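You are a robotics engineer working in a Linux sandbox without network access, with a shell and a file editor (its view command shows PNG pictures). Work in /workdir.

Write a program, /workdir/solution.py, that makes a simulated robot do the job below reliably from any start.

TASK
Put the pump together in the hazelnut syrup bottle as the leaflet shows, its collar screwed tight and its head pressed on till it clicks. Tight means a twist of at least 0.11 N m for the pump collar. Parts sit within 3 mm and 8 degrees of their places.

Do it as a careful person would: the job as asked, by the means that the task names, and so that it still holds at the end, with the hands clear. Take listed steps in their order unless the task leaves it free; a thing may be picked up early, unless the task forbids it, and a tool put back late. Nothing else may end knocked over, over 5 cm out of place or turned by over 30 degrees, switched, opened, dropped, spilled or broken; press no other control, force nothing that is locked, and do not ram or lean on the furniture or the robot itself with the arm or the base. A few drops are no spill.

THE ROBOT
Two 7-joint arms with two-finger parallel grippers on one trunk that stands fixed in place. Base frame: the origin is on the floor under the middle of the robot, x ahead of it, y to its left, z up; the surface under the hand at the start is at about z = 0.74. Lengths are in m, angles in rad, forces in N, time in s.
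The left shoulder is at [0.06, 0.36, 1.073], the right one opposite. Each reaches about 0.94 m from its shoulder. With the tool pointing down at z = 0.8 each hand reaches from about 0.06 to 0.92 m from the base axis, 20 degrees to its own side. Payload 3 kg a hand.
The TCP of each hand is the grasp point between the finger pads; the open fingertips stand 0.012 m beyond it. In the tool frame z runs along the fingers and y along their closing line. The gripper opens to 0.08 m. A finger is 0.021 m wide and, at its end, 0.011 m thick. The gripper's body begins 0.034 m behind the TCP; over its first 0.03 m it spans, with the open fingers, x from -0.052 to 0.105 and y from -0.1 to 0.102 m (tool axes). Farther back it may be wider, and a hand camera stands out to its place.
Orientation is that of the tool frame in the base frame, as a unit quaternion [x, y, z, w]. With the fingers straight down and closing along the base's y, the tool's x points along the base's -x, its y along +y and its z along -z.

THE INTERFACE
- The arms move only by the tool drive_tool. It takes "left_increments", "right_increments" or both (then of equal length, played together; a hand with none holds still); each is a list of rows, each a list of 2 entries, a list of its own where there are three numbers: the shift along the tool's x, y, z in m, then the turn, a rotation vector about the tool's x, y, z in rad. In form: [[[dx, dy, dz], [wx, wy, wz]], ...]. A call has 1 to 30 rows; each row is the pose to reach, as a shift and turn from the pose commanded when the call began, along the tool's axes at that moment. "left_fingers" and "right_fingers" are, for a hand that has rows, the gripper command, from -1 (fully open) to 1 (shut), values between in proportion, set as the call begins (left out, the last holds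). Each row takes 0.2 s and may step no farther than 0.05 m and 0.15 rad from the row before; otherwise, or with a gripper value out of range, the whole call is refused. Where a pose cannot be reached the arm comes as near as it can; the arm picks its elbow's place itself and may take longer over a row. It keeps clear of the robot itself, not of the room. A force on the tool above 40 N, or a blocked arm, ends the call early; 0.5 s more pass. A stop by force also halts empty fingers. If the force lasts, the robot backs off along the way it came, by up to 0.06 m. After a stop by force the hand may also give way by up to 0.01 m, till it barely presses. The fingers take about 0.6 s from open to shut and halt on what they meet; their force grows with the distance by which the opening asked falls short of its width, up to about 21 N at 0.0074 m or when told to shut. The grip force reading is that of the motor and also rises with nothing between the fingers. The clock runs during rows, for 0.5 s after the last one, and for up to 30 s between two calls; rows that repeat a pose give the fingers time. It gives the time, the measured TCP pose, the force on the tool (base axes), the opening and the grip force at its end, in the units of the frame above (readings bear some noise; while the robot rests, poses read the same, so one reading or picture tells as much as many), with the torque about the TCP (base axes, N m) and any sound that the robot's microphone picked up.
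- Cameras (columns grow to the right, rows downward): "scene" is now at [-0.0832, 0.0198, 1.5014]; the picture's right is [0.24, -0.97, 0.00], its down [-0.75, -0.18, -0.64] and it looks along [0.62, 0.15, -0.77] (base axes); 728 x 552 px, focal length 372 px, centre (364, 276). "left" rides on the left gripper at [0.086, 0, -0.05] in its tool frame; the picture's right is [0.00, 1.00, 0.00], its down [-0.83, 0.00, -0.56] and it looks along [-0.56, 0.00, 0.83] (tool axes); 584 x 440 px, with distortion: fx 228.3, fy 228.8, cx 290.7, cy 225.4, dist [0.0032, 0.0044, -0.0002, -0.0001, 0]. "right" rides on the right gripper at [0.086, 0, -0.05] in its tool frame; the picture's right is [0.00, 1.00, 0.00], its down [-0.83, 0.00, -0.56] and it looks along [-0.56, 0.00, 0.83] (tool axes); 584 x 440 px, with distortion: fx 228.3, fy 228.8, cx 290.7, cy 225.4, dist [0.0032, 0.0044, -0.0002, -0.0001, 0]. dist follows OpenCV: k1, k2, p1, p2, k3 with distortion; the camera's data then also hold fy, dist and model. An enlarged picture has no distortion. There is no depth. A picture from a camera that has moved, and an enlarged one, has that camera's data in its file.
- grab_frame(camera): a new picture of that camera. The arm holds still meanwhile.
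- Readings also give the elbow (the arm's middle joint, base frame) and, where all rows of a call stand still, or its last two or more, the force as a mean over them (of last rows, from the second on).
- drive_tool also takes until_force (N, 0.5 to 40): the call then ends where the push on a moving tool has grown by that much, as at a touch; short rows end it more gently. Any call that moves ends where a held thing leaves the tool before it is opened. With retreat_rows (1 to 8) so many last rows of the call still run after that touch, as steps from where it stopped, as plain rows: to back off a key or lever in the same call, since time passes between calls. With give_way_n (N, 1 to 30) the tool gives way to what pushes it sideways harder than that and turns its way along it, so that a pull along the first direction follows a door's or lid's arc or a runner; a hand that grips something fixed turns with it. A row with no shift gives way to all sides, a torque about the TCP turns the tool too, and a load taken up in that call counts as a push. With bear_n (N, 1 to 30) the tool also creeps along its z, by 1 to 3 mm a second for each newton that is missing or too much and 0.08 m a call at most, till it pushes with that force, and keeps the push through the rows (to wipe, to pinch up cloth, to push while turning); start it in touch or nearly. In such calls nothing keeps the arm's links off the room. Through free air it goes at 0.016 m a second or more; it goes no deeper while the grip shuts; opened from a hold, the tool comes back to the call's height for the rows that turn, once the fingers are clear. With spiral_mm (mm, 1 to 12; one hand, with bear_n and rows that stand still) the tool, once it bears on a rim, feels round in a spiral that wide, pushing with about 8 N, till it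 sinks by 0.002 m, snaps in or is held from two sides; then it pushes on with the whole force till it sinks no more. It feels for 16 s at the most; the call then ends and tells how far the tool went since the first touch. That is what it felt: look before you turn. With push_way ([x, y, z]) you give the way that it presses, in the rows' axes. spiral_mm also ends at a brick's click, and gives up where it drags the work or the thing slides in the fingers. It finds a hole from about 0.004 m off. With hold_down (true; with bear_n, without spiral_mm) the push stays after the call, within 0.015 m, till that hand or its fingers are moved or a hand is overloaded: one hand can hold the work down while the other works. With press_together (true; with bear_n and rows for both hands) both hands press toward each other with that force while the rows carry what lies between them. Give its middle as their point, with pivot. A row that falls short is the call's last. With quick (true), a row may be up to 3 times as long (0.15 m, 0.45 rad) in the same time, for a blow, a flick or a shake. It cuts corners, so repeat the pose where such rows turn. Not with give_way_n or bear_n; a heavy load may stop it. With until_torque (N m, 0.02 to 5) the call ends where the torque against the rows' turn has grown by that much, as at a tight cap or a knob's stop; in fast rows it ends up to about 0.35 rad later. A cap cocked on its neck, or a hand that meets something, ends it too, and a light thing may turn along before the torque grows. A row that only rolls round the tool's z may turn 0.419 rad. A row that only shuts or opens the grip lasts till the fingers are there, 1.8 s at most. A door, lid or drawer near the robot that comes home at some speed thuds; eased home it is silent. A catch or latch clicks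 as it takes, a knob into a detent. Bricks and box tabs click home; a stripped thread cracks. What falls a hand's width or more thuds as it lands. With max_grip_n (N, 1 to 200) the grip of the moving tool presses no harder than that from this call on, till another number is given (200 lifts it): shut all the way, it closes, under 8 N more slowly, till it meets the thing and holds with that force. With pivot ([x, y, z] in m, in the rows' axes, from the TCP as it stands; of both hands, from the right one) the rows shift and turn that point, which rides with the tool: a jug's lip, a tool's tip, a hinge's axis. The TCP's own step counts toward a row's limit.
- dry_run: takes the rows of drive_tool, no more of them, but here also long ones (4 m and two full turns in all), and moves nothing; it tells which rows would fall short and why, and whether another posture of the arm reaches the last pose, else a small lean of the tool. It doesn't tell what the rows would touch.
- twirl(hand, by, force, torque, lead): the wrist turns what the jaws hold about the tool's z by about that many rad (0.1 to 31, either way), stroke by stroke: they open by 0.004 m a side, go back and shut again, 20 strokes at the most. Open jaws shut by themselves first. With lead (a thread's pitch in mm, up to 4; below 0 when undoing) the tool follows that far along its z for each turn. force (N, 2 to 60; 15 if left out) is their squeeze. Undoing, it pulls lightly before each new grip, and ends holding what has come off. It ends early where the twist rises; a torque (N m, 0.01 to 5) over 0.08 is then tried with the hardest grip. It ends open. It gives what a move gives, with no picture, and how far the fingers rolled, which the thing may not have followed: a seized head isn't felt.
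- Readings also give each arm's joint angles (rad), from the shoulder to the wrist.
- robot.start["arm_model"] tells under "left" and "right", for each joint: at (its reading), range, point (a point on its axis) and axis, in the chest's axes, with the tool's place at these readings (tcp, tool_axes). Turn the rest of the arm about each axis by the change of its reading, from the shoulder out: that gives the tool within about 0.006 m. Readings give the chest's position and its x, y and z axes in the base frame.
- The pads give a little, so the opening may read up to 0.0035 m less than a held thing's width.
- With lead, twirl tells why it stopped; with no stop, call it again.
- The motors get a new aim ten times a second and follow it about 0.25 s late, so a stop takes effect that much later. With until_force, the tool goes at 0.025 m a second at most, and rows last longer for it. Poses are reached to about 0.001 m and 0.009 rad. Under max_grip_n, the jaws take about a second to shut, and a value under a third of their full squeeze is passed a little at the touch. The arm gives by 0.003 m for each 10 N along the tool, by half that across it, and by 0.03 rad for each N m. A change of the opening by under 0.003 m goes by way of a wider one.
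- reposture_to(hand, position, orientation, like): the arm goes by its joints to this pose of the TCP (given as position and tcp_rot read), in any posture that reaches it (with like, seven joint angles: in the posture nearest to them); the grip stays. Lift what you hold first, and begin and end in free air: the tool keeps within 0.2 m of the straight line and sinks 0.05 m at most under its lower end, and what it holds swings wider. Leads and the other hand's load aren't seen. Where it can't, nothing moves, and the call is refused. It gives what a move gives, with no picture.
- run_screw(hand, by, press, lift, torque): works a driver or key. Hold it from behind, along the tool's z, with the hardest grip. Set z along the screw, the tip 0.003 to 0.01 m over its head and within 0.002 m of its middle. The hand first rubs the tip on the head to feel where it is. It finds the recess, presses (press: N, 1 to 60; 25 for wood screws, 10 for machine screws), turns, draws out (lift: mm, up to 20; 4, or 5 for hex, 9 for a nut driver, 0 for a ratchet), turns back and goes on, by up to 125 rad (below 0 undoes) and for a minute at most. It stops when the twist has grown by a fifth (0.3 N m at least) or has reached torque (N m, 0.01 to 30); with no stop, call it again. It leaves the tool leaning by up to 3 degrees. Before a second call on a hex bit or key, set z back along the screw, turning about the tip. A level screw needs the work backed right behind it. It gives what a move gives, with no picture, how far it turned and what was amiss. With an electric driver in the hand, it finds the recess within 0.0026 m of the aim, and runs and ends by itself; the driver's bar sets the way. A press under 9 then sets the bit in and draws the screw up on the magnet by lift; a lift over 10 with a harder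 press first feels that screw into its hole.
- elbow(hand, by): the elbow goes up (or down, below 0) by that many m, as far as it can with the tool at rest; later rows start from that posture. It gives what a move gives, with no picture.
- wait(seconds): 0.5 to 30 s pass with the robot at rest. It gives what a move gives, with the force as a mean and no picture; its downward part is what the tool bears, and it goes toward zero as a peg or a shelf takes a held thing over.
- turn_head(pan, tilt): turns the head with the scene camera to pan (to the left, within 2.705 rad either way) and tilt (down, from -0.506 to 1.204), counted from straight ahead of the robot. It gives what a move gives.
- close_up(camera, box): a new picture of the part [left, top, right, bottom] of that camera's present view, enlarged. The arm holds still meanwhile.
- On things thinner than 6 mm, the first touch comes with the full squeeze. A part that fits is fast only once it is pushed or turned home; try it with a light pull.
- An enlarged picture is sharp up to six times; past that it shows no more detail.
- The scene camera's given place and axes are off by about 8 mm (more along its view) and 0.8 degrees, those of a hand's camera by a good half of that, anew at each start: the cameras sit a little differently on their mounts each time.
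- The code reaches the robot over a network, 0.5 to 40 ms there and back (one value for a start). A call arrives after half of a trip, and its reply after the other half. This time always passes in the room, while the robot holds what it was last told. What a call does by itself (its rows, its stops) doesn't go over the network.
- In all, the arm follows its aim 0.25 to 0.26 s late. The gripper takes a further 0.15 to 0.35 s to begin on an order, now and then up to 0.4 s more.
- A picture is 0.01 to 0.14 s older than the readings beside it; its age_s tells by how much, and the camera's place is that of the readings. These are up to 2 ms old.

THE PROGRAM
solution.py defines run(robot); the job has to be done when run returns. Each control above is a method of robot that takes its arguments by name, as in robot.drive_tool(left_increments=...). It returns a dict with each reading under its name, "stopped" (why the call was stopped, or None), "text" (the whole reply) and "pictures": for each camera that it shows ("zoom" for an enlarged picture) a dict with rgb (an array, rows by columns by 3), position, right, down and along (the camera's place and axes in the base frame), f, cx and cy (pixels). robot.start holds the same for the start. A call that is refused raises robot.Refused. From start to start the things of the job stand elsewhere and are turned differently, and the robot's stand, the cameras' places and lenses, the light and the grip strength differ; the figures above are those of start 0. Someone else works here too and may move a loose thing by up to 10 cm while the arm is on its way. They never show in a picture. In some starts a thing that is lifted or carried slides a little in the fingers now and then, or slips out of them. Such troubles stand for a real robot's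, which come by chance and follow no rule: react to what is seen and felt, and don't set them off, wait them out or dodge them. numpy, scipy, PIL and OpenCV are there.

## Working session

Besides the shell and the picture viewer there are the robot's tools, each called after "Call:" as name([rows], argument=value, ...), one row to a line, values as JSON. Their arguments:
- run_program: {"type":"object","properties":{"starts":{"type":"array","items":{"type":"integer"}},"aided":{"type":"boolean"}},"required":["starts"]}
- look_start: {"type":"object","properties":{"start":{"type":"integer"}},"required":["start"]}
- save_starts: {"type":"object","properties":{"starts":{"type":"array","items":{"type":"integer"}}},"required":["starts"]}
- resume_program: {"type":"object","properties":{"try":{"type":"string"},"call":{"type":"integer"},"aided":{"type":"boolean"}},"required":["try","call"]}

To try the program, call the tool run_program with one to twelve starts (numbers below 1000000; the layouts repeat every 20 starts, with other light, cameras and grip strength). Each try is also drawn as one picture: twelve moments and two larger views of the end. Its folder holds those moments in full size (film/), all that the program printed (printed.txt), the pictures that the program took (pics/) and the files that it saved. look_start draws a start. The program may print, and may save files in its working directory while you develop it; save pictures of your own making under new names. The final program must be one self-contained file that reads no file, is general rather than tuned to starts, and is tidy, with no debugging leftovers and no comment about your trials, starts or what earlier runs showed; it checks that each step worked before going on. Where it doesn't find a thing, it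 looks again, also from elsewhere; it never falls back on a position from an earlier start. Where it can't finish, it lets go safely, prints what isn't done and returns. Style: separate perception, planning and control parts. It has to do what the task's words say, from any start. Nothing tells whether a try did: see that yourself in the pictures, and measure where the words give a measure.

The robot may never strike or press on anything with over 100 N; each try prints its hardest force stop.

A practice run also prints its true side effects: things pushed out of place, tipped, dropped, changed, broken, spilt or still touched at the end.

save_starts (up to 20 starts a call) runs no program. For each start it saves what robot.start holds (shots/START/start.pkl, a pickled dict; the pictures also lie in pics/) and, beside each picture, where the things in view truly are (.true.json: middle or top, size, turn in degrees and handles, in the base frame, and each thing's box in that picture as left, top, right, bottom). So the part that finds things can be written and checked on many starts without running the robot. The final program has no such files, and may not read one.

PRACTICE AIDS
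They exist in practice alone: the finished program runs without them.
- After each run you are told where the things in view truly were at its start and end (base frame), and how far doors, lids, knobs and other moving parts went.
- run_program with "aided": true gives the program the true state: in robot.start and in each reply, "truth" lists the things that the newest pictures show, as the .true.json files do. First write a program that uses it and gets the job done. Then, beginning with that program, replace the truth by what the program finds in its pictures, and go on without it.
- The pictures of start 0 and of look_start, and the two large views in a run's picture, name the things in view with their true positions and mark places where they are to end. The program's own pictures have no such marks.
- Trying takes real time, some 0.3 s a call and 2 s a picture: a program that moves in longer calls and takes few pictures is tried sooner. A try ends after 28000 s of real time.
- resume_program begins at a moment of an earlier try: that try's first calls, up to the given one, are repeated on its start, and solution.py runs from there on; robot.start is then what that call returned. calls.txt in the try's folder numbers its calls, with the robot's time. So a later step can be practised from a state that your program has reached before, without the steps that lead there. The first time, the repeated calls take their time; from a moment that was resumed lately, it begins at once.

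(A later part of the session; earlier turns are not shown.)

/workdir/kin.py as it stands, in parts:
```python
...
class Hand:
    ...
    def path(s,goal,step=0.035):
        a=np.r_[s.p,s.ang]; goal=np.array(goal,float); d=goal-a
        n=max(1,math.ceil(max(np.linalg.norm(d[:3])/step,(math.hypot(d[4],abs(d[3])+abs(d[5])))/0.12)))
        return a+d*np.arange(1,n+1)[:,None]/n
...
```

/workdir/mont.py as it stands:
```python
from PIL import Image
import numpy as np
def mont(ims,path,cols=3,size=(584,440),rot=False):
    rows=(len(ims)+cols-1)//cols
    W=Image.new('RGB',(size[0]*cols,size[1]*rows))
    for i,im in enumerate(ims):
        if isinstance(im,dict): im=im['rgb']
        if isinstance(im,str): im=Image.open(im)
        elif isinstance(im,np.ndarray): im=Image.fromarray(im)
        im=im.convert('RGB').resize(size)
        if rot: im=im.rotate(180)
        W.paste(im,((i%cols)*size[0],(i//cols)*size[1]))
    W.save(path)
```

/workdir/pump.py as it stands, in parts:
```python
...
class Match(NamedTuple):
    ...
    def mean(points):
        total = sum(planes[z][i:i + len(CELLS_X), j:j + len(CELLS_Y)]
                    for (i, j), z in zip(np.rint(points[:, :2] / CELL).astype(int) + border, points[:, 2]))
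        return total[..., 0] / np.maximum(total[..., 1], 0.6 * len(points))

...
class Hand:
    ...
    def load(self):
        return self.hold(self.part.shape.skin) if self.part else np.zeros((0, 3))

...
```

Call:
run_program(starts=[22,26,30,34], aided=true)

```text
start 22: the program ran to its end; ended at 968 s after 490 calls; force stops 0; side effects: pump head on the floor; pump collar is still touched; picture: runs/051_start22/film.png
truly, at the start (base frame, m): hazelnut syrup bottle middle [0.58, -0.184, 0.812], turned -25.0 degrees; pump barrel middle [0.646, 0.207, 0.825], turned -91.0 degrees; pump spring middle [0.531, 0.186, 0.758], turned -109.0 degrees; pump plunger middle [0.69, 0.269, 0.767], turned -15.0 degrees; pump collar middle [0.567, -0.099, 0.756], turned -93.0 degrees; pump head middle [0.572, 0.255, 0.753], turned 60.0 degrees; drying stand middle [0.644, 0.129, 0.773], turned -91.0 degrees; pump leaflet middle [0.854, 0.027, 0.873], turned -85.0 degrees; green espresso cup middle [0.605, -0.585, 0.771], turned -110.0 degrees; blue espresso cup middle [0.49, -0.59, 0.771], turned -85.0 degrees; milk portion middle [0.7, -0.635, 0.753], turned -60.0 degrees; yellow espresso cup middle [0.595, -0.695, 0.771], turned -65.0 degrees; red espresso cup middle [0.48, -0.7, 0.771], turned -78.0 degrees
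truly, at the end (base frame, m): hazelnut syrup bottle middle [0.58, -0.184, 0.812], turned -25.0 degrees; pump barrel middle [0.58, -0.185, 0.824], turned -91.0 degrees; pump plunger middle [0.58, -0.185, 0.906], turned -15.0 degrees; pump collar middle [0.37, -0.55, 1.145], turned -131.0 degrees; pump head middle [0.325, -0.029, 0.01], turned 6.0 degrees; bean funnel middle [0.58, 0.73, 0.873], turned -90.0 degrees; blue espresso cup middle [0.49, -0.59, 0.771], turned -85.0 degrees; worn burr middle [0.51, 0.56, 0.752], turned -70.0 degrees; red espresso cup middle [0.48, -0.7, 0.771], turned -78.0 degrees
                                                                                                                                                                                                                                                                                                                                                                                                                                                                                                                                                                                                                                                                                                                                                                                                                                                                                                                                                                                                                                                                                                                                                                                                                                                                                                                                                                                                                                                                                                                                                                                                                                                                                                                                                                                                                                                     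                                                                                                                                                                                                                                                                                                                                                                                                                                                                                                                                                                                                                                                                                                                                             .

start 26: the program ran to its end; ended at 1374 s after 906 calls; force stops 0; side effects: none; picture: runs/051_start26/film.png
truly, at the start (base frame, m): hazelnut syrup bottle middle [0.391, -0.079, 0.812], turned 172.0 degrees; pump barrel middle [0.585, 0.035, 0.825], turned -101.0 degrees; pump spring middle [0.311, 0.162, 0.758], turned 168.0 degrees; pump plunger middle [0.476, -0.15, 0.767], turned -31.0 degrees; pump collar middle [0.452, 0.203, 0.756], turned -46.0 degrees; pump head middle [0.299, 0.079, 0.753], turned 178.0 degrees; pump leaflet middle [0.782, -0.027, 0.873], turned -92.0 degrees; drying stand middle [0.57, -0.042, 0.773], turned -101.0 degrees; scrap tray middle [0.51, 0.51, 0.754], turned -90.0 degrees
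truly, at the end (base frame, m): hazelnut syrup bottle middle [0.39, -0.082, 0.812], turned 176.0 degrees; pump barrel middle [0.39, -0.083, 0.824], turned -96.0 degrees; pump plunger middle [0.39, -0.083, 0.906], turned -32.0 degrees; pump collar middle [0.39, -0.082, 0.888], turned -20.0 degrees; pump head middle [0.519, -0.038, 0.751], turned -104.0 degrees; bean funnel middle [0.43, 0.68, 0.873], turned -90.0 degrees; blue espresso cup middle [0.34, -0.64, 0.771], turned -85.0 degrees; worn burr middle [0.36, 0.51, 0.752], turned -70.0 degrees; green espresso cup middle [0.455, -0.635, 0.771], turned -110.0 degrees; scrap tray middle [0.51, 0.51, 0.754], turned -90.0 degrees; red espresso cup middle [0.33, -0.75, 0.771], turned -78.0 degrees; yellow espresso cup middle [0.445, -0.745, 0.771], turned -65.0 degrees
                                                                                                                                                                                                                                                                                                                                                                                                                                                                                                                                                                                                                                                                                                                                                                                                                                                                                                                                                                                                                                                                                                                                                                                                                                                                                                                                                                                                                                                                                                                                                                                                                                 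                                                                                                                                                                                                                                                                                                                                                                                                                                                                                                                                                                                                                                                                                                                                                                                                                                                                                                                                                                 .

start 30: the program ran to its end; ended at 2487 s after 1116 calls; force stops 4, the hardest at 52 N; side effects: none; picture: runs/051_start30/film.png
truly, at the start (base frame, m): hazelnut syrup bottle middle [0.304, -0.064, 0.812], turned 19.0 degrees; pump barrel middle [0.505, 0.162, 0.825], turned -68.0 degrees; pump spring middle [0.288, 0.03, 0.758], turned 81.0 degrees; pump plunger middle [0.271, 0.133, 0.767], turned 67.0 degrees; pump collar middle [0.45, -0.139, 0.756], turned 122.0 degrees; pump head middle [0.372, 0.046, 0.753], turned 123.0 degrees; pump leaflet middle [0.779, -0.052, 0.873], turned -94.0 degrees; drying stand middle [0.534, 0.089, 0.773], turned -68.0 degrees; green espresso cup middle [0.455, -0.585, 0.771], turned -110.0 degrees; milk portion middle [0.55, -0.635, 0.753], turned -60.0 degrees; blue espresso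 cup middle [0.34, -0.59, 0.771], turned -85.0 degrees
truly, at the end (base frame, m): hazelnut syrup bottle middle [0.305, -0.068, 0.812], turned 23.0 degrees; pump plunger middle [0.304, -0.069, 0.906], turned 65.0 degrees; pump collar middle [0.305, -0.068, 0.887], turned 33.0 degrees; pump head middle [0.907, 0.325, 0.753], turned 105.0 degrees; bean funnel middle [0.43, 0.73, 0.873], turned -90.0 degrees; blue espresso cup middle [0.34, -0.59, 0.771], turned -85.0 degrees; green espresso cup middle [0.455, -0.585, 0.771], turned -110.0 degrees; worn burr middle [0.36, 0.56, 0.752], turned -70.0 degrees; red espresso cup middle [0.33, -0.7, 0.771], turned -78.0 degrees; yellow espresso cup middle [0.445, -0.695, 0.771], turned -65.0 degrees; scrap tray middle [0.51, 0.56, 0.754], turned -90.0 degrees; milk portion middle [0.55, -0.635, 0.753], turned -60.0 degrees
                                                                                                                                                                                                                                                                                                                                                                                                                                                                                                                                                                                                                                                                                                                                                                                                                                                                                                                                                                                                                                                                                                                                                                                                                                                                                                                                                                                                                                                                                                                                                                            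                                                                                                                                                                                                                                                                                                                                                                                                                                                                                                                                                                                                                                                                                                                                                                                                                                                                                                                                                                                                                      .

start 34: the program ran to its end; ended at 2164 s after 1345 calls; force stops 0; side effects: pump collar on the floor; picture: runs/051_start34/film.png
truly, at the start (base frame, m): hazelnut syrup bottle middle [0.456, -0.218, 0.812], turned -93.0 degrees; pump barrel middle [0.552, -0.042, 0.825], turned -93.0 degrees; pump spring middle [0.482, -0.13, 0.758], turned -92.0 degrees; pump plunger middle [0.447, -0.15, 0.767], turned 9.0 degrees; pump collar middle [0.648, -0.181, 0.756], turned -6.0 degrees; pump head middle [0.486, 0.082, 0.753], turned -63.0 degrees; drying stand middle [0.548, -0.12, 0.773], turned -93.0 degrees
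truly, at the end (base frame, m): hazelnut syrup bottle middle [0.456, -0.218, 0.812], turned -93.0 degrees; pump barrel middle [0.455, -0.217, 0.824], turned -90.0 degrees; pump plunger middle [0.454, -0.217, 0.906], turned 9.0 degrees; pump collar middle [0.263, 0.206, 0.016], turned 23.0 degrees; pump head middle [0.362, 0.182, 0.75], turned 94.0 degrees; bean funnel middle [0.53, 0.58, 0.873], turned -90.0 degrees; worn burr middle [0.46, 0.41, 0.752], turned -70.0 degrees; blue espresso cup middle [0.44, -0.74, 0.771], turned -85.0 degrees
                                                                                                                                                                                                                                                                                                                                                                                                                                                                                                                                                                                                                                                                                                                                                                                                                                                                                                                                                                                                                                                                                                                                                                                                                                                                                                                                                                                                                                                                                                                                                                                                                                                                                                                                                                                                                                                                                                                        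                                                                                                                                                                                                                                                                                                                                                                                                                                                                                                                                                                                                                                                                          .
```

```bash
cd /workdir; for s in 22 26; do echo "=== $s"; grep -E "TOPPLE|Could not|While|Not done|Gave|Traceback|heard|-> (left|right)|hold (head|collar)|hand_over|set_down|make_room" runs/051_start$s/printed.txt | sed -E 's/the commanded pose is.*//; s/ +/ /g' | cut -c1-170; done
```

```text
=== 22
 -> left p [555.72 264.23 761.67] yaw 1 lean 0 open 46 margin 1
 [69] ['heard: thud']
TOPPLED head 69 [0.325, -0.029, 0.01] believed None
 -> left p [566.51 -99.45 775.01] yaw -75 lean 15 open 45 margin 1
TOPPLED collar 0 [0.409, 0.04, 0.756] believed 0
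 -> right p [408.56 39.58 772.73] yaw -30 lean 0 open 45 margin 1
TOPPLED collar 105 [0.537, -0.238, 0.758] believed 106
 -> left p [642.74 207.31 902.49] yaw 0 lean 0 open 37 margin 1
 -> left p [532.01 187.15 773.29] yaw 0 lean 0 open 31 margin 1
 -> left p [689.03 270.25 786.84] yaw 0 lean 0 open 26 margin 1
 -> right p [ 535.6 -244.71 759.99] yaw 58 lean 20 open 51 margin -1000
 [348 t=553 real=843] set_down ['right']
 [349] hold collar su 0.30 vi 1.00 moved [ 2.99 0.51 -2.9 ] pitch 4.1 w 37.5 err [-4.2 -3.4 -0.7] tilt 110.7/106 true [0.536, -0.238, 0.829]
Could not put on the collar yet: there is no place to set the collar down
 [372 t=574 real=979] set_down ['right']
 [374] hold collar su 0.36 vi 1.00 moved [-0.11 0.1 -0.1 ] pitch 0.5 w 37.5 err [-4.5 -3.7 0.9] tilt 131.4/125 true [0.357, -0.169, 1.086]
Could not put on the collar yet: there is no place to set the collar down
 [395 t=644 real=1111] set_down ['right']
 [397] hold collar su 0.37 vi 0.95 moved [-3.48 -0.34 1.21] pitch -0.3 w 37.4 err [-1.1 -4.1 0. ] tilt 130.4/125 true [0.358, -0.167, 1.087]
Could not put on the collar yet: there is no place to set the collar down
 [416 t=713 real=1249] set_down ['right']
 [418] hold collar su 0.38 vi 0.92 moved [-0.52 -0.56 0.19] pitch 0.4 w 37.4 err [-0.6 -4.8 -0.4] tilt 130.8/125 true [0.358, -0.167, 1.086]
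Could not put on the collar yet: there is no place to set the collar down
 [439 t=773 real=1418] set_down ['right']
 [441] hold collar su 0.50 vi 0.98 moved [-0.16 -0.59 -0.18] pitch 1.4 w 37.4 err [-0.7 -4. -0.7] tilt 133.1/125 true [0.358, -0.168, 1.086]
Could not put on the collar yet: there is no place to set the collar down
 [460 t=842 real=1566] set_down ['right']
 [462] hold collar su 0.51 vi 0.98 moved [ 0.02 -0.08 -0.08] pitch 0.5 w 37.7 err [-0.8 -3.7 -0.8] tilt 133.1/125 true [0.359, -0.168, 1.087]
Could not put on the collar yet: there is no place to set the collar down
 [483 t=904 real=1722] set_down ['right']
 [485] hold collar su 0.48 vi 0.98 moved [ 0.05 -0.04 -0.05] pitch 0.1 w 37.7 err [-1. -3.9 -0.3] tilt 133.8/125 true [0.358, -0.168, 1.086]
Could not put on the collar yet: there is no place to set the collar down
 [485 t=953 real=1738] set_down ['right']
 [486] hold collar su 0.50 vi 0.98 moved [-0.25 0.01 0.19] pitch 0.2 w 37.7 err [-0.8 -3.8 -0.6] tilt 134.0/125 true [0.358, -0.168, 1.086]
While clearing the right hand: there is no place to set the collar down
Not done: put on the collar, screw the collar tight, find the label, press on the head, line up the spout
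=== 26
 -> left p [297.91 60.71 761.63] yaw -63 lean 0 open 46 margin 1
TOPPLE trouble the head is not where it was
TOPPLED head 0 [0.254, 0.15, 0.753] believed 0
 -> right p [255.38 131.41 761.76] yaw 65 lean 0 open 46 margin 1
TOPPLED head 90 [0.4, -0.016, 0.751] believed 89
 -> left p [390.35 0.67 756.37] yaw -74 lean 20 open 41 margin -1000
 [136 t=200 real=332] set_down ['left']
 [137] hold head su 0.41 vi 0.65 moved [ 5.16 -0.46 -2.54] pitch 12.2 w 25.2 err [ 0.6 2.4 -1.4] tilt 87.4/89 true [0.397, -0.015, 0.821] dyaw -74.2
TOPPLE trouble the head had to be moved to a free spot first
TOPPLED head 90 [0.422, 0.068, 0.751] believed 87
 -> left p [404.73 79.94 756.27] yaw 25 lean 0 open 33 margin 1
TOPPLED head 90 [0.519, -0.038, 0.751] believed 90
 -> right p [524.22 -20.57 754.58] yaw 75 lean 0 open 37 margin -1000
TOPPLE trouble the right hand was stopped: stopped in row 3 (right hand): the force on the tool changed by as much as was asked; the commanded pose now lies on the row's 
TOPPLED head 90 [0.519, -0.038, 0.751] believed 91
 -> left p [452.27 202.92 772.65] yaw 0 lean 0 open 45 margin 1
TOPPLED collar 180 [0.515, 0.08, 0.756] believed 180
 -> left p [514.41 80.06 773.1 ] yaw -15 lean 0 open 53 margin 1
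TOPPLED collar 180 [0.395, 0.086, 0.756] believed 180
 -> left p [393.81 85.87 773.17] yaw 0 lean 0 open 53 margin 1
TOPPLED collar 180 [0.446, 0.082, 0.756] believed 180
 -> left p [446.64 81.3 773.23] yaw 0 lean 0 open 53 margin 1
TOPPLED collar 105 [0.414, 0.081, 0.758] believed 106
 -> left p [582.4 35.72 902.48] yaw 0 lean 0 open 37 margin 1
 -> right p [311.14 162.65 773.32] yaw 0 lean 0 open 31 margin 1
 -> right p [ 476.06 -150.15 786.82] yaw 120 lean 0 open 26 margin 1
 -> right p [398.67 76.81 753.5 ] yaw 15 lean 0 open 45 margin 1
 [557] hold collar su 0.91 vi 0.44 moved [-0.85 -0.08 0.22] pitch 4.3 w 28.3 err [ 0.5 0.4 -0.7] tilt 4.4/4 true [0.393, -0.081, 0.98]
 -> left p [524.44 -20.71 754.58] yaw -105 lean 0 open 37 margin -1000
Could not press on the head yet: the left hand was stopped: stopped in row 3 (left hand): the force on the tool changed by as much as was asked; the commanded pose now li
 -> left p [520.93 -20.48 754.56] yaw 30 lean 0 open 44 margin -1000
Could not press on the head yet: the left hand was stopped: stopped in row 3 (left hand): the force on the tool changed by as much as was asked; the commanded pose now li
 -> right p [527.43 -19.51 754.58] yaw 195 lean 0 open 46 margin -1000
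Could not press on the head yet: the right hand was stopped: stopped in row 3 (right hand): the force on the tool changed by as much as was asked; the commanded pose now 
 -> right p [525.73 -18. 758.59] yaw 30 lean 0 open 44 margin -1000
Could not press on the head yet: the right hand was stopped: stopped in row 3 (right hand): the force on the tool changed by as much as was asked; the commanded pose now 
 -> left p [527.56 -19.66 754.59] yaw -165 lean 0 open 46 margin -1000
Could not press on the head yet: the left hand was stopped: stopped in row 3 (left hand): the force on the tool changed by as much as was asked; the commanded pose now li
 -> right p [524.28 -20.74 758.58] yaw 75 lean 0 open 37 margin -1000
Could not press on the head yet: the right hand was stopped: stopped in row 3 (right hand): the force on the tool changed by as much as was asked; the commanded pose now 
 -> right p [526.11 -17.98 758.58] yaw 30 lean 0 open 44 margin -1000
Could not press on the head yet: the right hand was stopped: stopped in row 3 (right hand): the force on the tool changed by as much as was asked; the commanded pose now 
Not done: press on the head, line up the spout
```

```bash
cd /workdir; awk '/Done: find the label/{f=1} f' runs/051_start26/printed.txt | grep -E "track head|identify head.*credit 0.[4-9]|track drying|->|stopped:" | sed -E 's/ +/ /g' | cut -c1-150 | head -24; ls runs/051_start26/dbg_06[5-9]*head.jpg runs/051_start26/dbg_07[0-2]*head.jpg
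```

```text
 [669] track drying stand su 0.85 vi 0.97 moved [-0.48 -0.9 -0.59] err [-0.7 -1. 5.9] tilt 1.7/0 true [0.57, -0.042, 0.773]
 [669] identify head near [521.62 -18.4 ] credit 0.63 err [-0.6 -1. -0.9] tilt 90.1/90 true [0.519, -0.038, 0.751] dyaw 89.0
 -> left p [524.44 -20.71 754.58] yaw -105 lean 0 open 37 margin -1000
 [675] track drying stand su 0.88 vi 1.00 moved [1.57 0.27 0.39] err [0.5 2.8 5.7] tilt 2.0/0 true [0.57, -0.042, 0.773]
 [676] track head su 0.65 vi 1.00 moved [ 0.36 -0.73 -0.2 ] err [ 1.6 1.6 -1.4] tilt 89.7/90 true [0.519, -0.038, 0.751] dyaw 89.7
 [679] track head su 0.71 vi 1.00 moved [-0.38 0.08 0.14] err [ 1.7 1.4 -1. ] tilt 89.8/90 true [0.519, -0.038, 0.751] dyaw 90.1
 [686] stopped: stopped in row 3 (left hand): the force on the tool changed by as much as was asked; the c
Could not press on the head yet: the left hand was stopped: stopped in row 3 (left hand): the force on the tool changed by as much as was asked; the c
 [697] track drying stand su 0.80 vi 0.97 moved [-2.33 1.83 0.2 ] err [0.2 0.5 5.7] tilt 1.5/0 true [0.57, -0.042, 0.773]
 [699] track head su 0.63 vi 1.00 moved [-0.77 1.52 -0.03] err [ 0.2 -0.6 -1.4] tilt 89.8/90 true [0.519, -0.038, 0.751] dyaw 90.5
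 [707] track drying stand su 0.86 vi 0.97 moved [-1.43 0.08 -0.6 ] err [-0.3 -0.8 5.7] tilt 1.5/0 true [0.57, -0.042, 0.773]
 [707] identify head near [521.45 -20.9 ] credit 0.60 err [-0.6 -0.6 -0.9] tilt 90.1/90 true [0.519, -0.038, 0.751] dyaw 89.3
 -> left p [520.93 -20.48 754.56] yaw 30 lean 0 open 44 margin -1000
 [713] track drying stand su 0.86 vi 0.97 moved [-0.86 0.9 -0.21] err [-0.2 0.5 5.6] tilt 1.2/0 true [0.57, -0.042, 0.773]
 [714] track head su 0.67 vi 1.00 moved [-1.11 -0.11 0.03] err [-1.2 -0.6 -0.9] tilt 90.4/90 true [0.519, -0.038, 0.751] dyaw 90.0
 [717] track head su 0.84 vi 0.51 moved [ 1.72 0.97 -0.28] err [ 0.8 -0.6 -1.4] tilt 90.5/90 true [0.519, -0.038, 0.751] dyaw 90.1
 [723] stopped: stopped in row 3 (left hand): the force on the tool changed by as much as was asked; the c
Could not press on the head yet: the left hand was stopped: stopped in row 3 (left hand): the force on the tool changed by as much as was asked; the c
 [732] track drying stand su 0.92 vi 0.97 moved [-0.61 0.58 0.86] err [-1.3 0.4 5.5] tilt 0.3/0 true [0.57, -0.042, 0.773]
 [734] track head su 0.62 vi 1.00 moved [-1.04 -0.99 -0.06] err [ 0.2 -1.2 -1.7] tilt 90.4/90 true [0.519, -0.038, 0.751] dyaw 90.7
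 [742] track drying stand su 0.89 vi 0.97 moved [ 0.89 -1.23 -0.11] err [-0.6 -0.8 5.5] tilt 1.4/0 true [0.57, -0.042, 0.773]
 [742] identify head near [521.63 -19. ] credit 0.66 err [-0.6 -1. -0.9] tilt 90.1/90 true [0.519, -0.038, 0.751] dyaw 89.0
 -> right p [527.43 -19.51 754.58] yaw 195 lean 0 open 46 margin -1000
 [748] track drying stand su 0.92 vi 1.00 moved [ 1.44 0.79 -0.06] err [-0.9 0.4 5.1] tilt 0.3/0 true [0.57, -0.042, 0.773]
runs/051_start26/dbg_0676_head.jpg
runs/051_start26/dbg_0679_head.jpg
runs/051_start26/dbg_0699_head.jpg
runs/051_start26/dbg_0714_head.jpg
runs/051_start26/dbg_0717_head.jpg
```

```bash
cd /workdir; for s in 30 34; do echo "=== $s"; grep -E "TOPPLE|Could not|While|Not done|Gave|Traceback|heard|-> (left|right)|hold (head|collar)|hand_over|make_room|limit at 40" runs/051_start$s/printed.txt | sed -E 's/the commanded pose .*//; s/ +/ /g' | cut -c1-150; done
```

```text
=== 30
 -> left p [355.84 35.5 761.76] yaw -117 lean 0 open 46 margin 1
TOPPLE trouble the head is not where it was
TOPPLED head 0 [0.408, -0.001, 0.753] believed 0
 -> left p [389.49 -7.12 761.66] yaw -131 lean 0 open 46 margin 1
TOPPLED head 64 [0.345, -0.03, 0.75] believed 65
 -> right p [ 449.55 -139.24 772.78] yaw 0 lean 0 open 45 margin 1
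TOPPLED collar 180 [0.357, -0.122, 0.756] believed 180
 -> right p [ 356.47 -121.77 775.49] yaw 135 lean 15 open 53 margin 1
TOPPLED collar 105 [0.459, -0.129, 0.758] believed 105
 -> right p [503.93 161.52 902.74] yaw 0 lean 0 open 37 margin 1
 -> left p [287.55 31.93 773.37] yaw -75 lean 0 open 31 margin 1
 -> right p [270.79 134.33 786.86] yaw 0 lean 0 open 26 margin 1
 -> right p [ 450.01 -115.27 755.14] yaw -59 lean -10 open 45 margin 1
 [340] hold collar su 0.94 vi 0.33 moved [ 0.24 -0.14 -1.1 ] pitch 1.3 w 27.8 err [ 0.9 -0.2 0.3] tilt 1.1/1 true [0.304, -0.063, 0.978]
Could not put on the collar yet: the collar does not go in
 [428] hold collar su 1.00 vi 0.33 moved [-5.95 0.1 0.56] pitch 4.3 w 27.2 err [ 0.8 0.2 -0.5] tilt 4.3/4 true [0.301, -0.061, 0.975]
 -> left p [364.72 -10.44 756.94] yaw 85 lean -27 open 33 margin 5
 [561] ['heard: thud, thud, thud']
Could not press on the head yet: the left hand fell short
 -> left p [883.35 316.84 756.37] yaw 47 lean 20 open 53 margin -1000
 [663] stopped: stopped in row 19 (left hand): the force on the tool passed its limit at 40 N (the reading
 <travel failed> left [0.88 0.32 0.97] [46.73 20. 0. ] joints [ 0.08 0.84 0.03 1.11 -0.32 0.99 1.04] the left hand was stopped: stopped in row 19 (lef
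Could not press on the head yet: the left hand was stopped: stopped in row 19 (left hand): the force on the tool passed its limit at 40 N (the reading
 -> left p [883.77 317.02 756.37] yaw -134 lean -20 open 53 margin -1000
 [752] stopped: stopped in row 4 (left hand): the force on the tool passed its limit at 40 N (the readings
 <travel failed> left [0.88 0.32 0.97] [-133.51 -20. 0. ] joints [ 0.07 0.84 0.05 1.09 -0.37 1.07 -1.94] the left hand was stopped: stopped in row 4 (
Could not press on the head yet: the left hand was stopped: stopped in row 4 (left hand): the force on the tool passed its limit at 40 N (the readings
 -> left p [881.22 318.93 757.44] yaw -148 lean -40 open 49 margin -1000
Could not press on the head yet: the head is not where it was
 -> left p [883.83 316.96 756.37] yaw 47 lean 20 open 53 margin -1000
Could not press on the head yet: the left hand was stopped: stopped in row 19 (left hand): the force on the tool passed its limit at 52 N (the reading
 -> left p [893.74 322.8 757.44] yaw -147 lean -40 open 49 margin -1000
Could not press on the head yet: the head is not where it was
 -> left p [883.76 316.72 756.37] yaw -133 lean -20 open 53 margin -1000
 [1113] stopped: stopped in row 4 (left hand): the force on the tool passed its limit at 40 N (the readings
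 <travel failed> left [0.88 0.32 0.97] [-133.21 -20. 0. ] joints [ 0.08 0.83 0.04 1.11 -0.36 1.05 -1.93] the left hand was stopped: stopped in row 4 (
Could not press on the head yet: the left hand was stopped: stopped in row 4 (left hand): the force on the tool passed its limit at 40 N (the readings
Not done: press on the head, line up the spout
=== 34
 -> right p [502.6 91.33 761.63] yaw -3 lean 0 open 46 margin 1
TOPPLED head 180 [0.415, -0.017, 0.753] believed 180
 -> right p [431.5 -8.92 766.52] yaw 0 lean 0 open 33 margin 1
TOPPLED head 180 [0.54, 0.064, 0.753] believed 180
 -> right p [523.33 55.04 766.54] yaw -45 lean 0 open 33 margin 1
TOPPLED head 64 [0.362, 0.182, 0.75] believed 66
 -> right p [ 647.71 -181.36 772.69] yaw 0 lean 0 open 45 margin 1
 [185] ['heard: thud, thud']
TOPPLED collar 180 [0.263, 0.206, 0.016] believed None
TOPPLE trouble found no collar
TOPPLED collar 180 [0.263, 0.206, 0.016] believed None
TOPPLE trouble found no collar
TOPPLED collar 180 [0.263, 0.206, 0.016] believed None
TOPPLE trouble found no collar
TOPPLED collar 180 [0.263, 0.206, 0.016] believed None
TOPPLE trouble found no collar
TOPPLED collar 180 [0.263, 0.206, 0.016] believed None
 -> right p [551.02 -42.08 902.82] yaw 0 lean 0 open 37 margin 1
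 -> left p [ 482.19 -130.74 773.35] yaw -105 lean 0 open 31 margin 1
 -> right p [ 446.81 -149.74 790.45] yaw -60 lean 30 open 26 margin 1
Could not put on the collar yet: found no collar
Could not put on the collar yet: found no collar
Could not put on the collar yet: found no collar
Could not put on the collar yet: found no collar
Could not put on the collar yet: found no collar
Could not put on the collar yet: found no collar
Could not put on the collar yet: found no collar
Not done: put on the collar, screw the collar tight, find the label, press on the head, line up the spout
```

```bash
cd /workdir; python3 - <<'P'
from mont import mont
import glob
d='runs/051_start26/'
e='runs/051_start30/'
L=sorted(glob.glob(e+'dbg_05[3-6]*'))
print([x[-16:] for x in L])
mont([d+'dbg_0676_head.jpg',d+'dbg_0679_head.jpg',d+'dbg_0717_head.jpg']+L[-3:],'pics/m.png',size=(500,377))
P
awk '/Done: find the label/{f=1} f' runs/051_start30/printed.txt | sed -E 's/ +/ /g' | cut -c1-170 | grep -v "credit 0.[012]" | head -22; sed -n '555,565p' runs/051_start30/calls.txt
```

```text
['_0531_bottle.jpg', '_0532_collar.jpg', '_0537_bottle.jpg', '_0539_bottle.jpg', 'bg_0545_head.jpg', 'bg_0548_head.jpg', '_0563_bottle.jpg', '_0564_collar.jpg', '0564_plunger.jpg']
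Done: find the label
 <state 539>
 [539 t=707 real=1010] grasp ['head', 'right', '']
 -> left p [364.72 -10.44 756.94] yaw 85 lean -27 open 33 margin 5
 [545] track head su 0.93 vi 1.00 moved [ 0.99 1.56 -0.07] err [ 0.8 0.8 -1.1] tilt 65.2/65 true [0.345, -0.029, 0.75] dyaw -17.7
 [548] track head su 0.87 vi 1.00 moved [0.24 0.32 0.01] err [ 1.2 0.7 -1.2] tilt 65.5/65 true [0.345, -0.029, 0.75] dyaw -18.0
 [559 t=739 real=1037] insert ['left']
 <straighten 559> left [-1.24 -0.5 2.13 2.46 1.62 0.71 0.98] [ 0.37 -0.01 0.83] [ 81.52 -26.65 0. ]
 [561] reposture [0.302, -0.646, 0.255, 2.599, 0.187, 1.199, 0.517] [-0.058, -0.702, -0.398, 2.463, -0.257, 1.351, -0.307]
 [561] ['heard: thud, thud, thud']
 [561] stopped: stopped (left hand): the held thing left the tool; the commanded pose is now the measured 
 [563] track bottle su 0.91 vi 0.54 moved [-0.53 0.23 -0.05] err [-1.4 -0.2 0.7] tilt 0.1/0 true [0.305, -0.068, 0.812] yaw 23.0 collar [[0.305, -0.068, 0.887], 33.0]
 [564] track collar su 0.78 vi 0.78 moved [ 0.04 -0.2 -0.08] err [-0.9 -0.3 0.9] tilt 0.4/0 true [0.305, -0.068, 0.887]
 [564] track plunger su 0.98 vi 0.30 moved [-0.45 -0.92 -0. ] err [-2.6 0. 0.3] tilt 4.4/0 true [0.304, -0.069, 0.906]
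 <straighten 564> left [ 0.38 -0.08 0.68 2.36 0.07 0.85 1. ] [ 0.3 -0.07 0.99] [-0.23 0.11 0. ]
 [566] reposture [0.332, -0.67, 0.218, 2.632, 0.152, 1.171, 0.449] [-0.058, -0.7, -0.398, 2.463, -0.257, 1.351, -0.307]
 <travel failed> left [ 0.29 -0.07 0.96] [-170.36 -92.04 0. ] joints [ 0.87 0.22 0.57 2.14 -1. 1.85 -0.6 ] the left hand fell short
Could not press on the head yet: the left hand fell short
 <state 568>
 [568 t=757 real=1055] recover []
 [584] track drying stand su 0.92 vi 1.00 moved [-1.55 0.76 0.82] err [-1.9 -0.3 6.3] tilt 0.8/0 true [0.534, 0.089, 0.773]
 [585] track bottle su 0.85 vi 0.56 moved [-0.14 -0.75 -0.13] err [-1.3 -0.5 0.6] tilt 0.4/0 true [0.305, -0.068, 0.812] yaw 23.0 collar [[0.305, -0.068, 0.887], 33.0]
555 733.8 s drive_tool
556 734.9 s drive_tool
557 736.2 s drive_tool
558 736.9 s drive_tool
559 738.6 s drive_tool
560 742.0 s drive_tool
561 744.2 s reposture_to
562 747.0 s drive_tool
563 747.0 s close_up
564 747.2 s close_up
565 749.6 s drive_tool
```

View /workdir/pics/m.png

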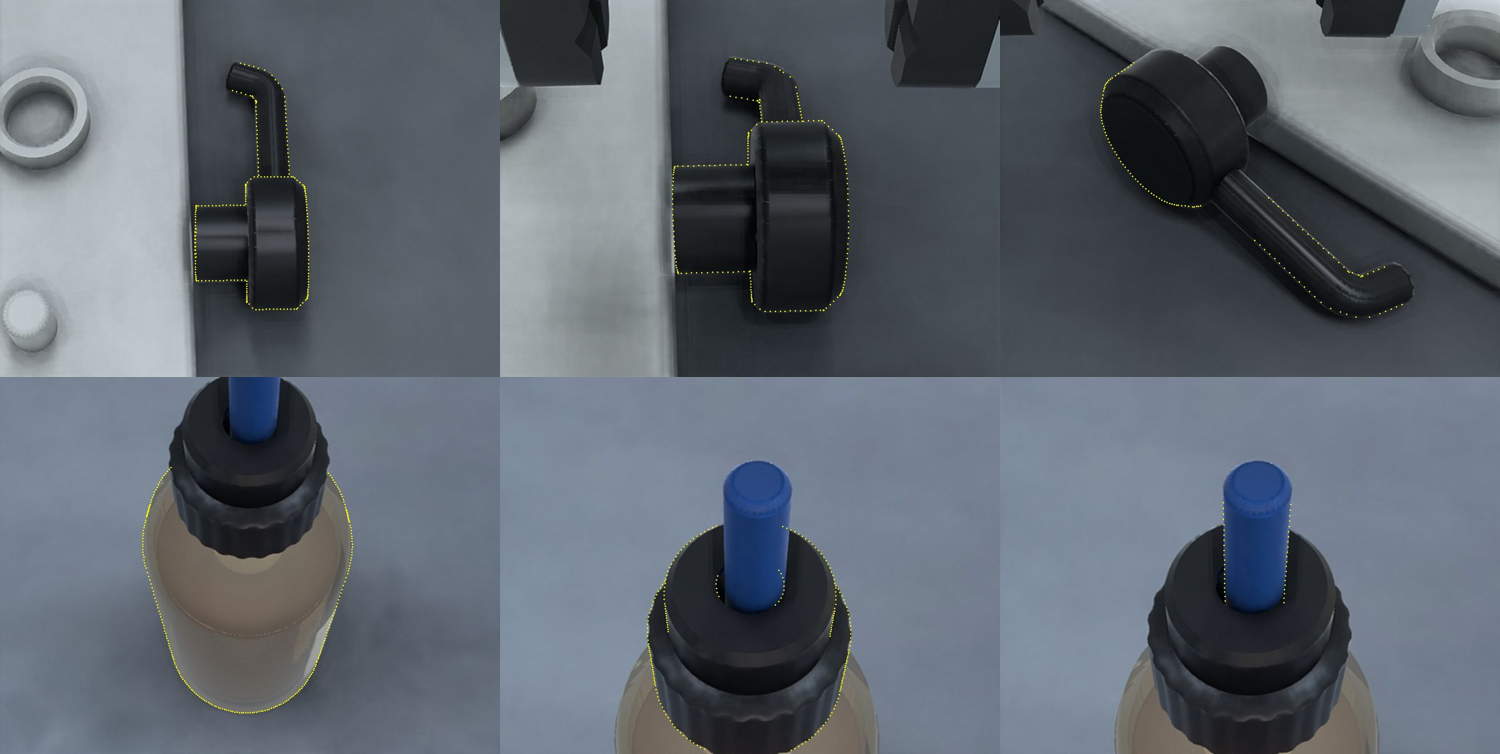

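```bash
cd /workdir; awk '/hold collar su 0.94/{f=1} /Done: put on the collar/{f=0} f' runs/051_start30/printed.txt | grep -E "hold|rim|plunger|short|collar" | sed -E 's/ +/ /g' | cut -c1-140 | head -30; python3 - <<'P'
import json,glob,numpy as np,cv2,re,os
for d in sorted(glob.glob('runs/047_start24*')):
    for name in ['012_left','025_left']:
        if not os.path.exists(d+'/pics/'+name+'.png'): continue
    fs=sorted(glob.glob(d+'/pics/0[23]*_left.png'))
    f=fs[0]; j=json.load(open(f[:-4]+'.json')); im=cv2.imread(f).astype(float)
    P=np.array(j['position']); R=np.array([j['right'],j['down'],j['along']])
    xs=np.arange(0.1,1.25,0.005); out=[]
    for y in (0.2,0.33):
        q=(np.c_[xs,0*xs+y,0*xs+0.74]-P)@R.T; u=j['cx']+j['f']*q[:,0]/q[:,2]; v=j['cy']+j['f']*q[:,1]/q[:,2]
        ok=(u>0)&(u<583)&(v>0)&(v<439)
        g=np.log(im[np.clip(v,0,439).astype(int),np.clip(u,0,583).astype(int)].mean(1)+4); dg=np.r_[0,g[2:]-g[:-2],0]*ok
        out.append([round(float(xs[i]),3) for i in range(1,len(xs)-1) if dg[i]>0.2 and dg[i]>=dg[i-1] and dg[i]>dg[i+1]])
    print(d[-3:],out)
P
```

```text
 [340] hold collar su 0.94 vi 0.33 moved [ 0.24 -0.14 -1.1 ] pitch 1.3 w 27.8 err [ 0.9 -0.2 0.3] tilt 1.1/1 true [0.304, -0.063, 0.978]
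 [341] track bottle su 0.00 vi 0.00 moved [0. 0. 0.] err [-0. 0.1 0.7] tilt 0.0/0 true [0.304, -0.064, 0.812] yaw 20.0 collar 
 [342] track plunger su 0.00 vi 0.00 moved [0. 0. 0.] err [-0.7 -0.5 0.2] tilt 3.8/0 true [0.304, -0.063, 0.906]
 rim [0.07 0.04 2.42]
 rim [0.19 0.41 2.92]
 rim [ 0.29 -0.05 0.43]
 rim [0.2 0.63 1.62]
 rim [-0.28 0.21 -1.58]
 rim [-0.2 -0.45 3.52]
 rim [ 0.85 -0.34 -1.48]
 rim [0.1 0.29 0.42]
 rim [0.15 0.05 2.02]
 rim [ 0.23 -0.21 3.02]
 rim [0.38 0.62 1.12]
 rim [ 0.5 -0.32 0.42]
Could not put on the collar yet: the collar does not go in
 [420] track bottle su 0.70 vi 0.77 moved [-1.39 2.03 -0.18] err [-1.2 0.3 0.6] tilt 0.2/0 true [0.304, -0.062, 0.812] yaw 20.0 collar 
 [424] track bottle su 0.81 vi 0.77 moved [-1.03 2.18 -0. ] err [-1. 0.2 0.7] tilt 0.0/0 true [0.304, -0.062, 0.812] yaw 20.0 collar 
 [425] track plunger su 1.00 vi 0.51 moved [-2.12 -2.61 0.18] err [-1.7 -0.4 0.3] tilt 4.6/0 true [0.303, -0.061, 0.906]
 [428] hold collar su 1.00 vi 0.33 moved [-5.95 0.1 0.56] pitch 4.3 w 27.2 err [ 0.8 0.2 -0.5] tilt 4.3/4 true [0.301, -0.061, 0.975]
 [429] track bottle su 0.00 vi 0.00 moved [0. 0. 0.] err [-1. 0.2 0.7] tilt 0.0/0 true [0.304, -0.062, 0.812] yaw 20.0 collar 
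 [430] track plunger su 0.00 vi 0.00 moved [0. 0. 0.] err [-1.7 -0.4 0.3] tilt 4.6/0 true [0.303, -0.061, 0.906]
 rim [ 0.19 -0.03 -3.28]
 short -0.07463862223466844 [0.1 0.2 0.6]
 [451 t=565 real=835] confirm_seat ['collar']
 [456] track bottle su 0.71 vi 0.72 moved [ 0.33 -0.56 -0.03] err [-0.7 -0.3 0.7] tilt 0.1/0 true [0.304, -0.062, 0.812] yaw 20.0 collar 
 [457] track collar su 0.93 vi 0.87 moved [-0.28 -0.07 1.08] err [-0. -0.4 0.7] tilt 0.5/0 true [0.304, -0.062, 0.896]
240 [[0.375, 0.58, 0.62, 0.785], [0.375, 0.555, 0.62, 0.64]]
241 [[0.2, 0.225, 0.325, 0.425], [0.225]]
242 [[0.2, 0.38, 0.62, 0.755], [0.38]]
243 [[0.2, 0.235], [0.235]]
244 [[0.285], [0.285]]
245 [[0.33, 0.46, 0.49, 0.57], [0.33]]
246 [[0.2, 0.225, 0.455, 0.475], [0.225]]
247 [[0.325], [0.325]]
248 [[0.325], [0.325]]
249 [[0.33, 0.685, 0.695, 0.74, 0.765, 1.06, 1.08, 1.095], [0.33, 1.02, 1.045]]
```

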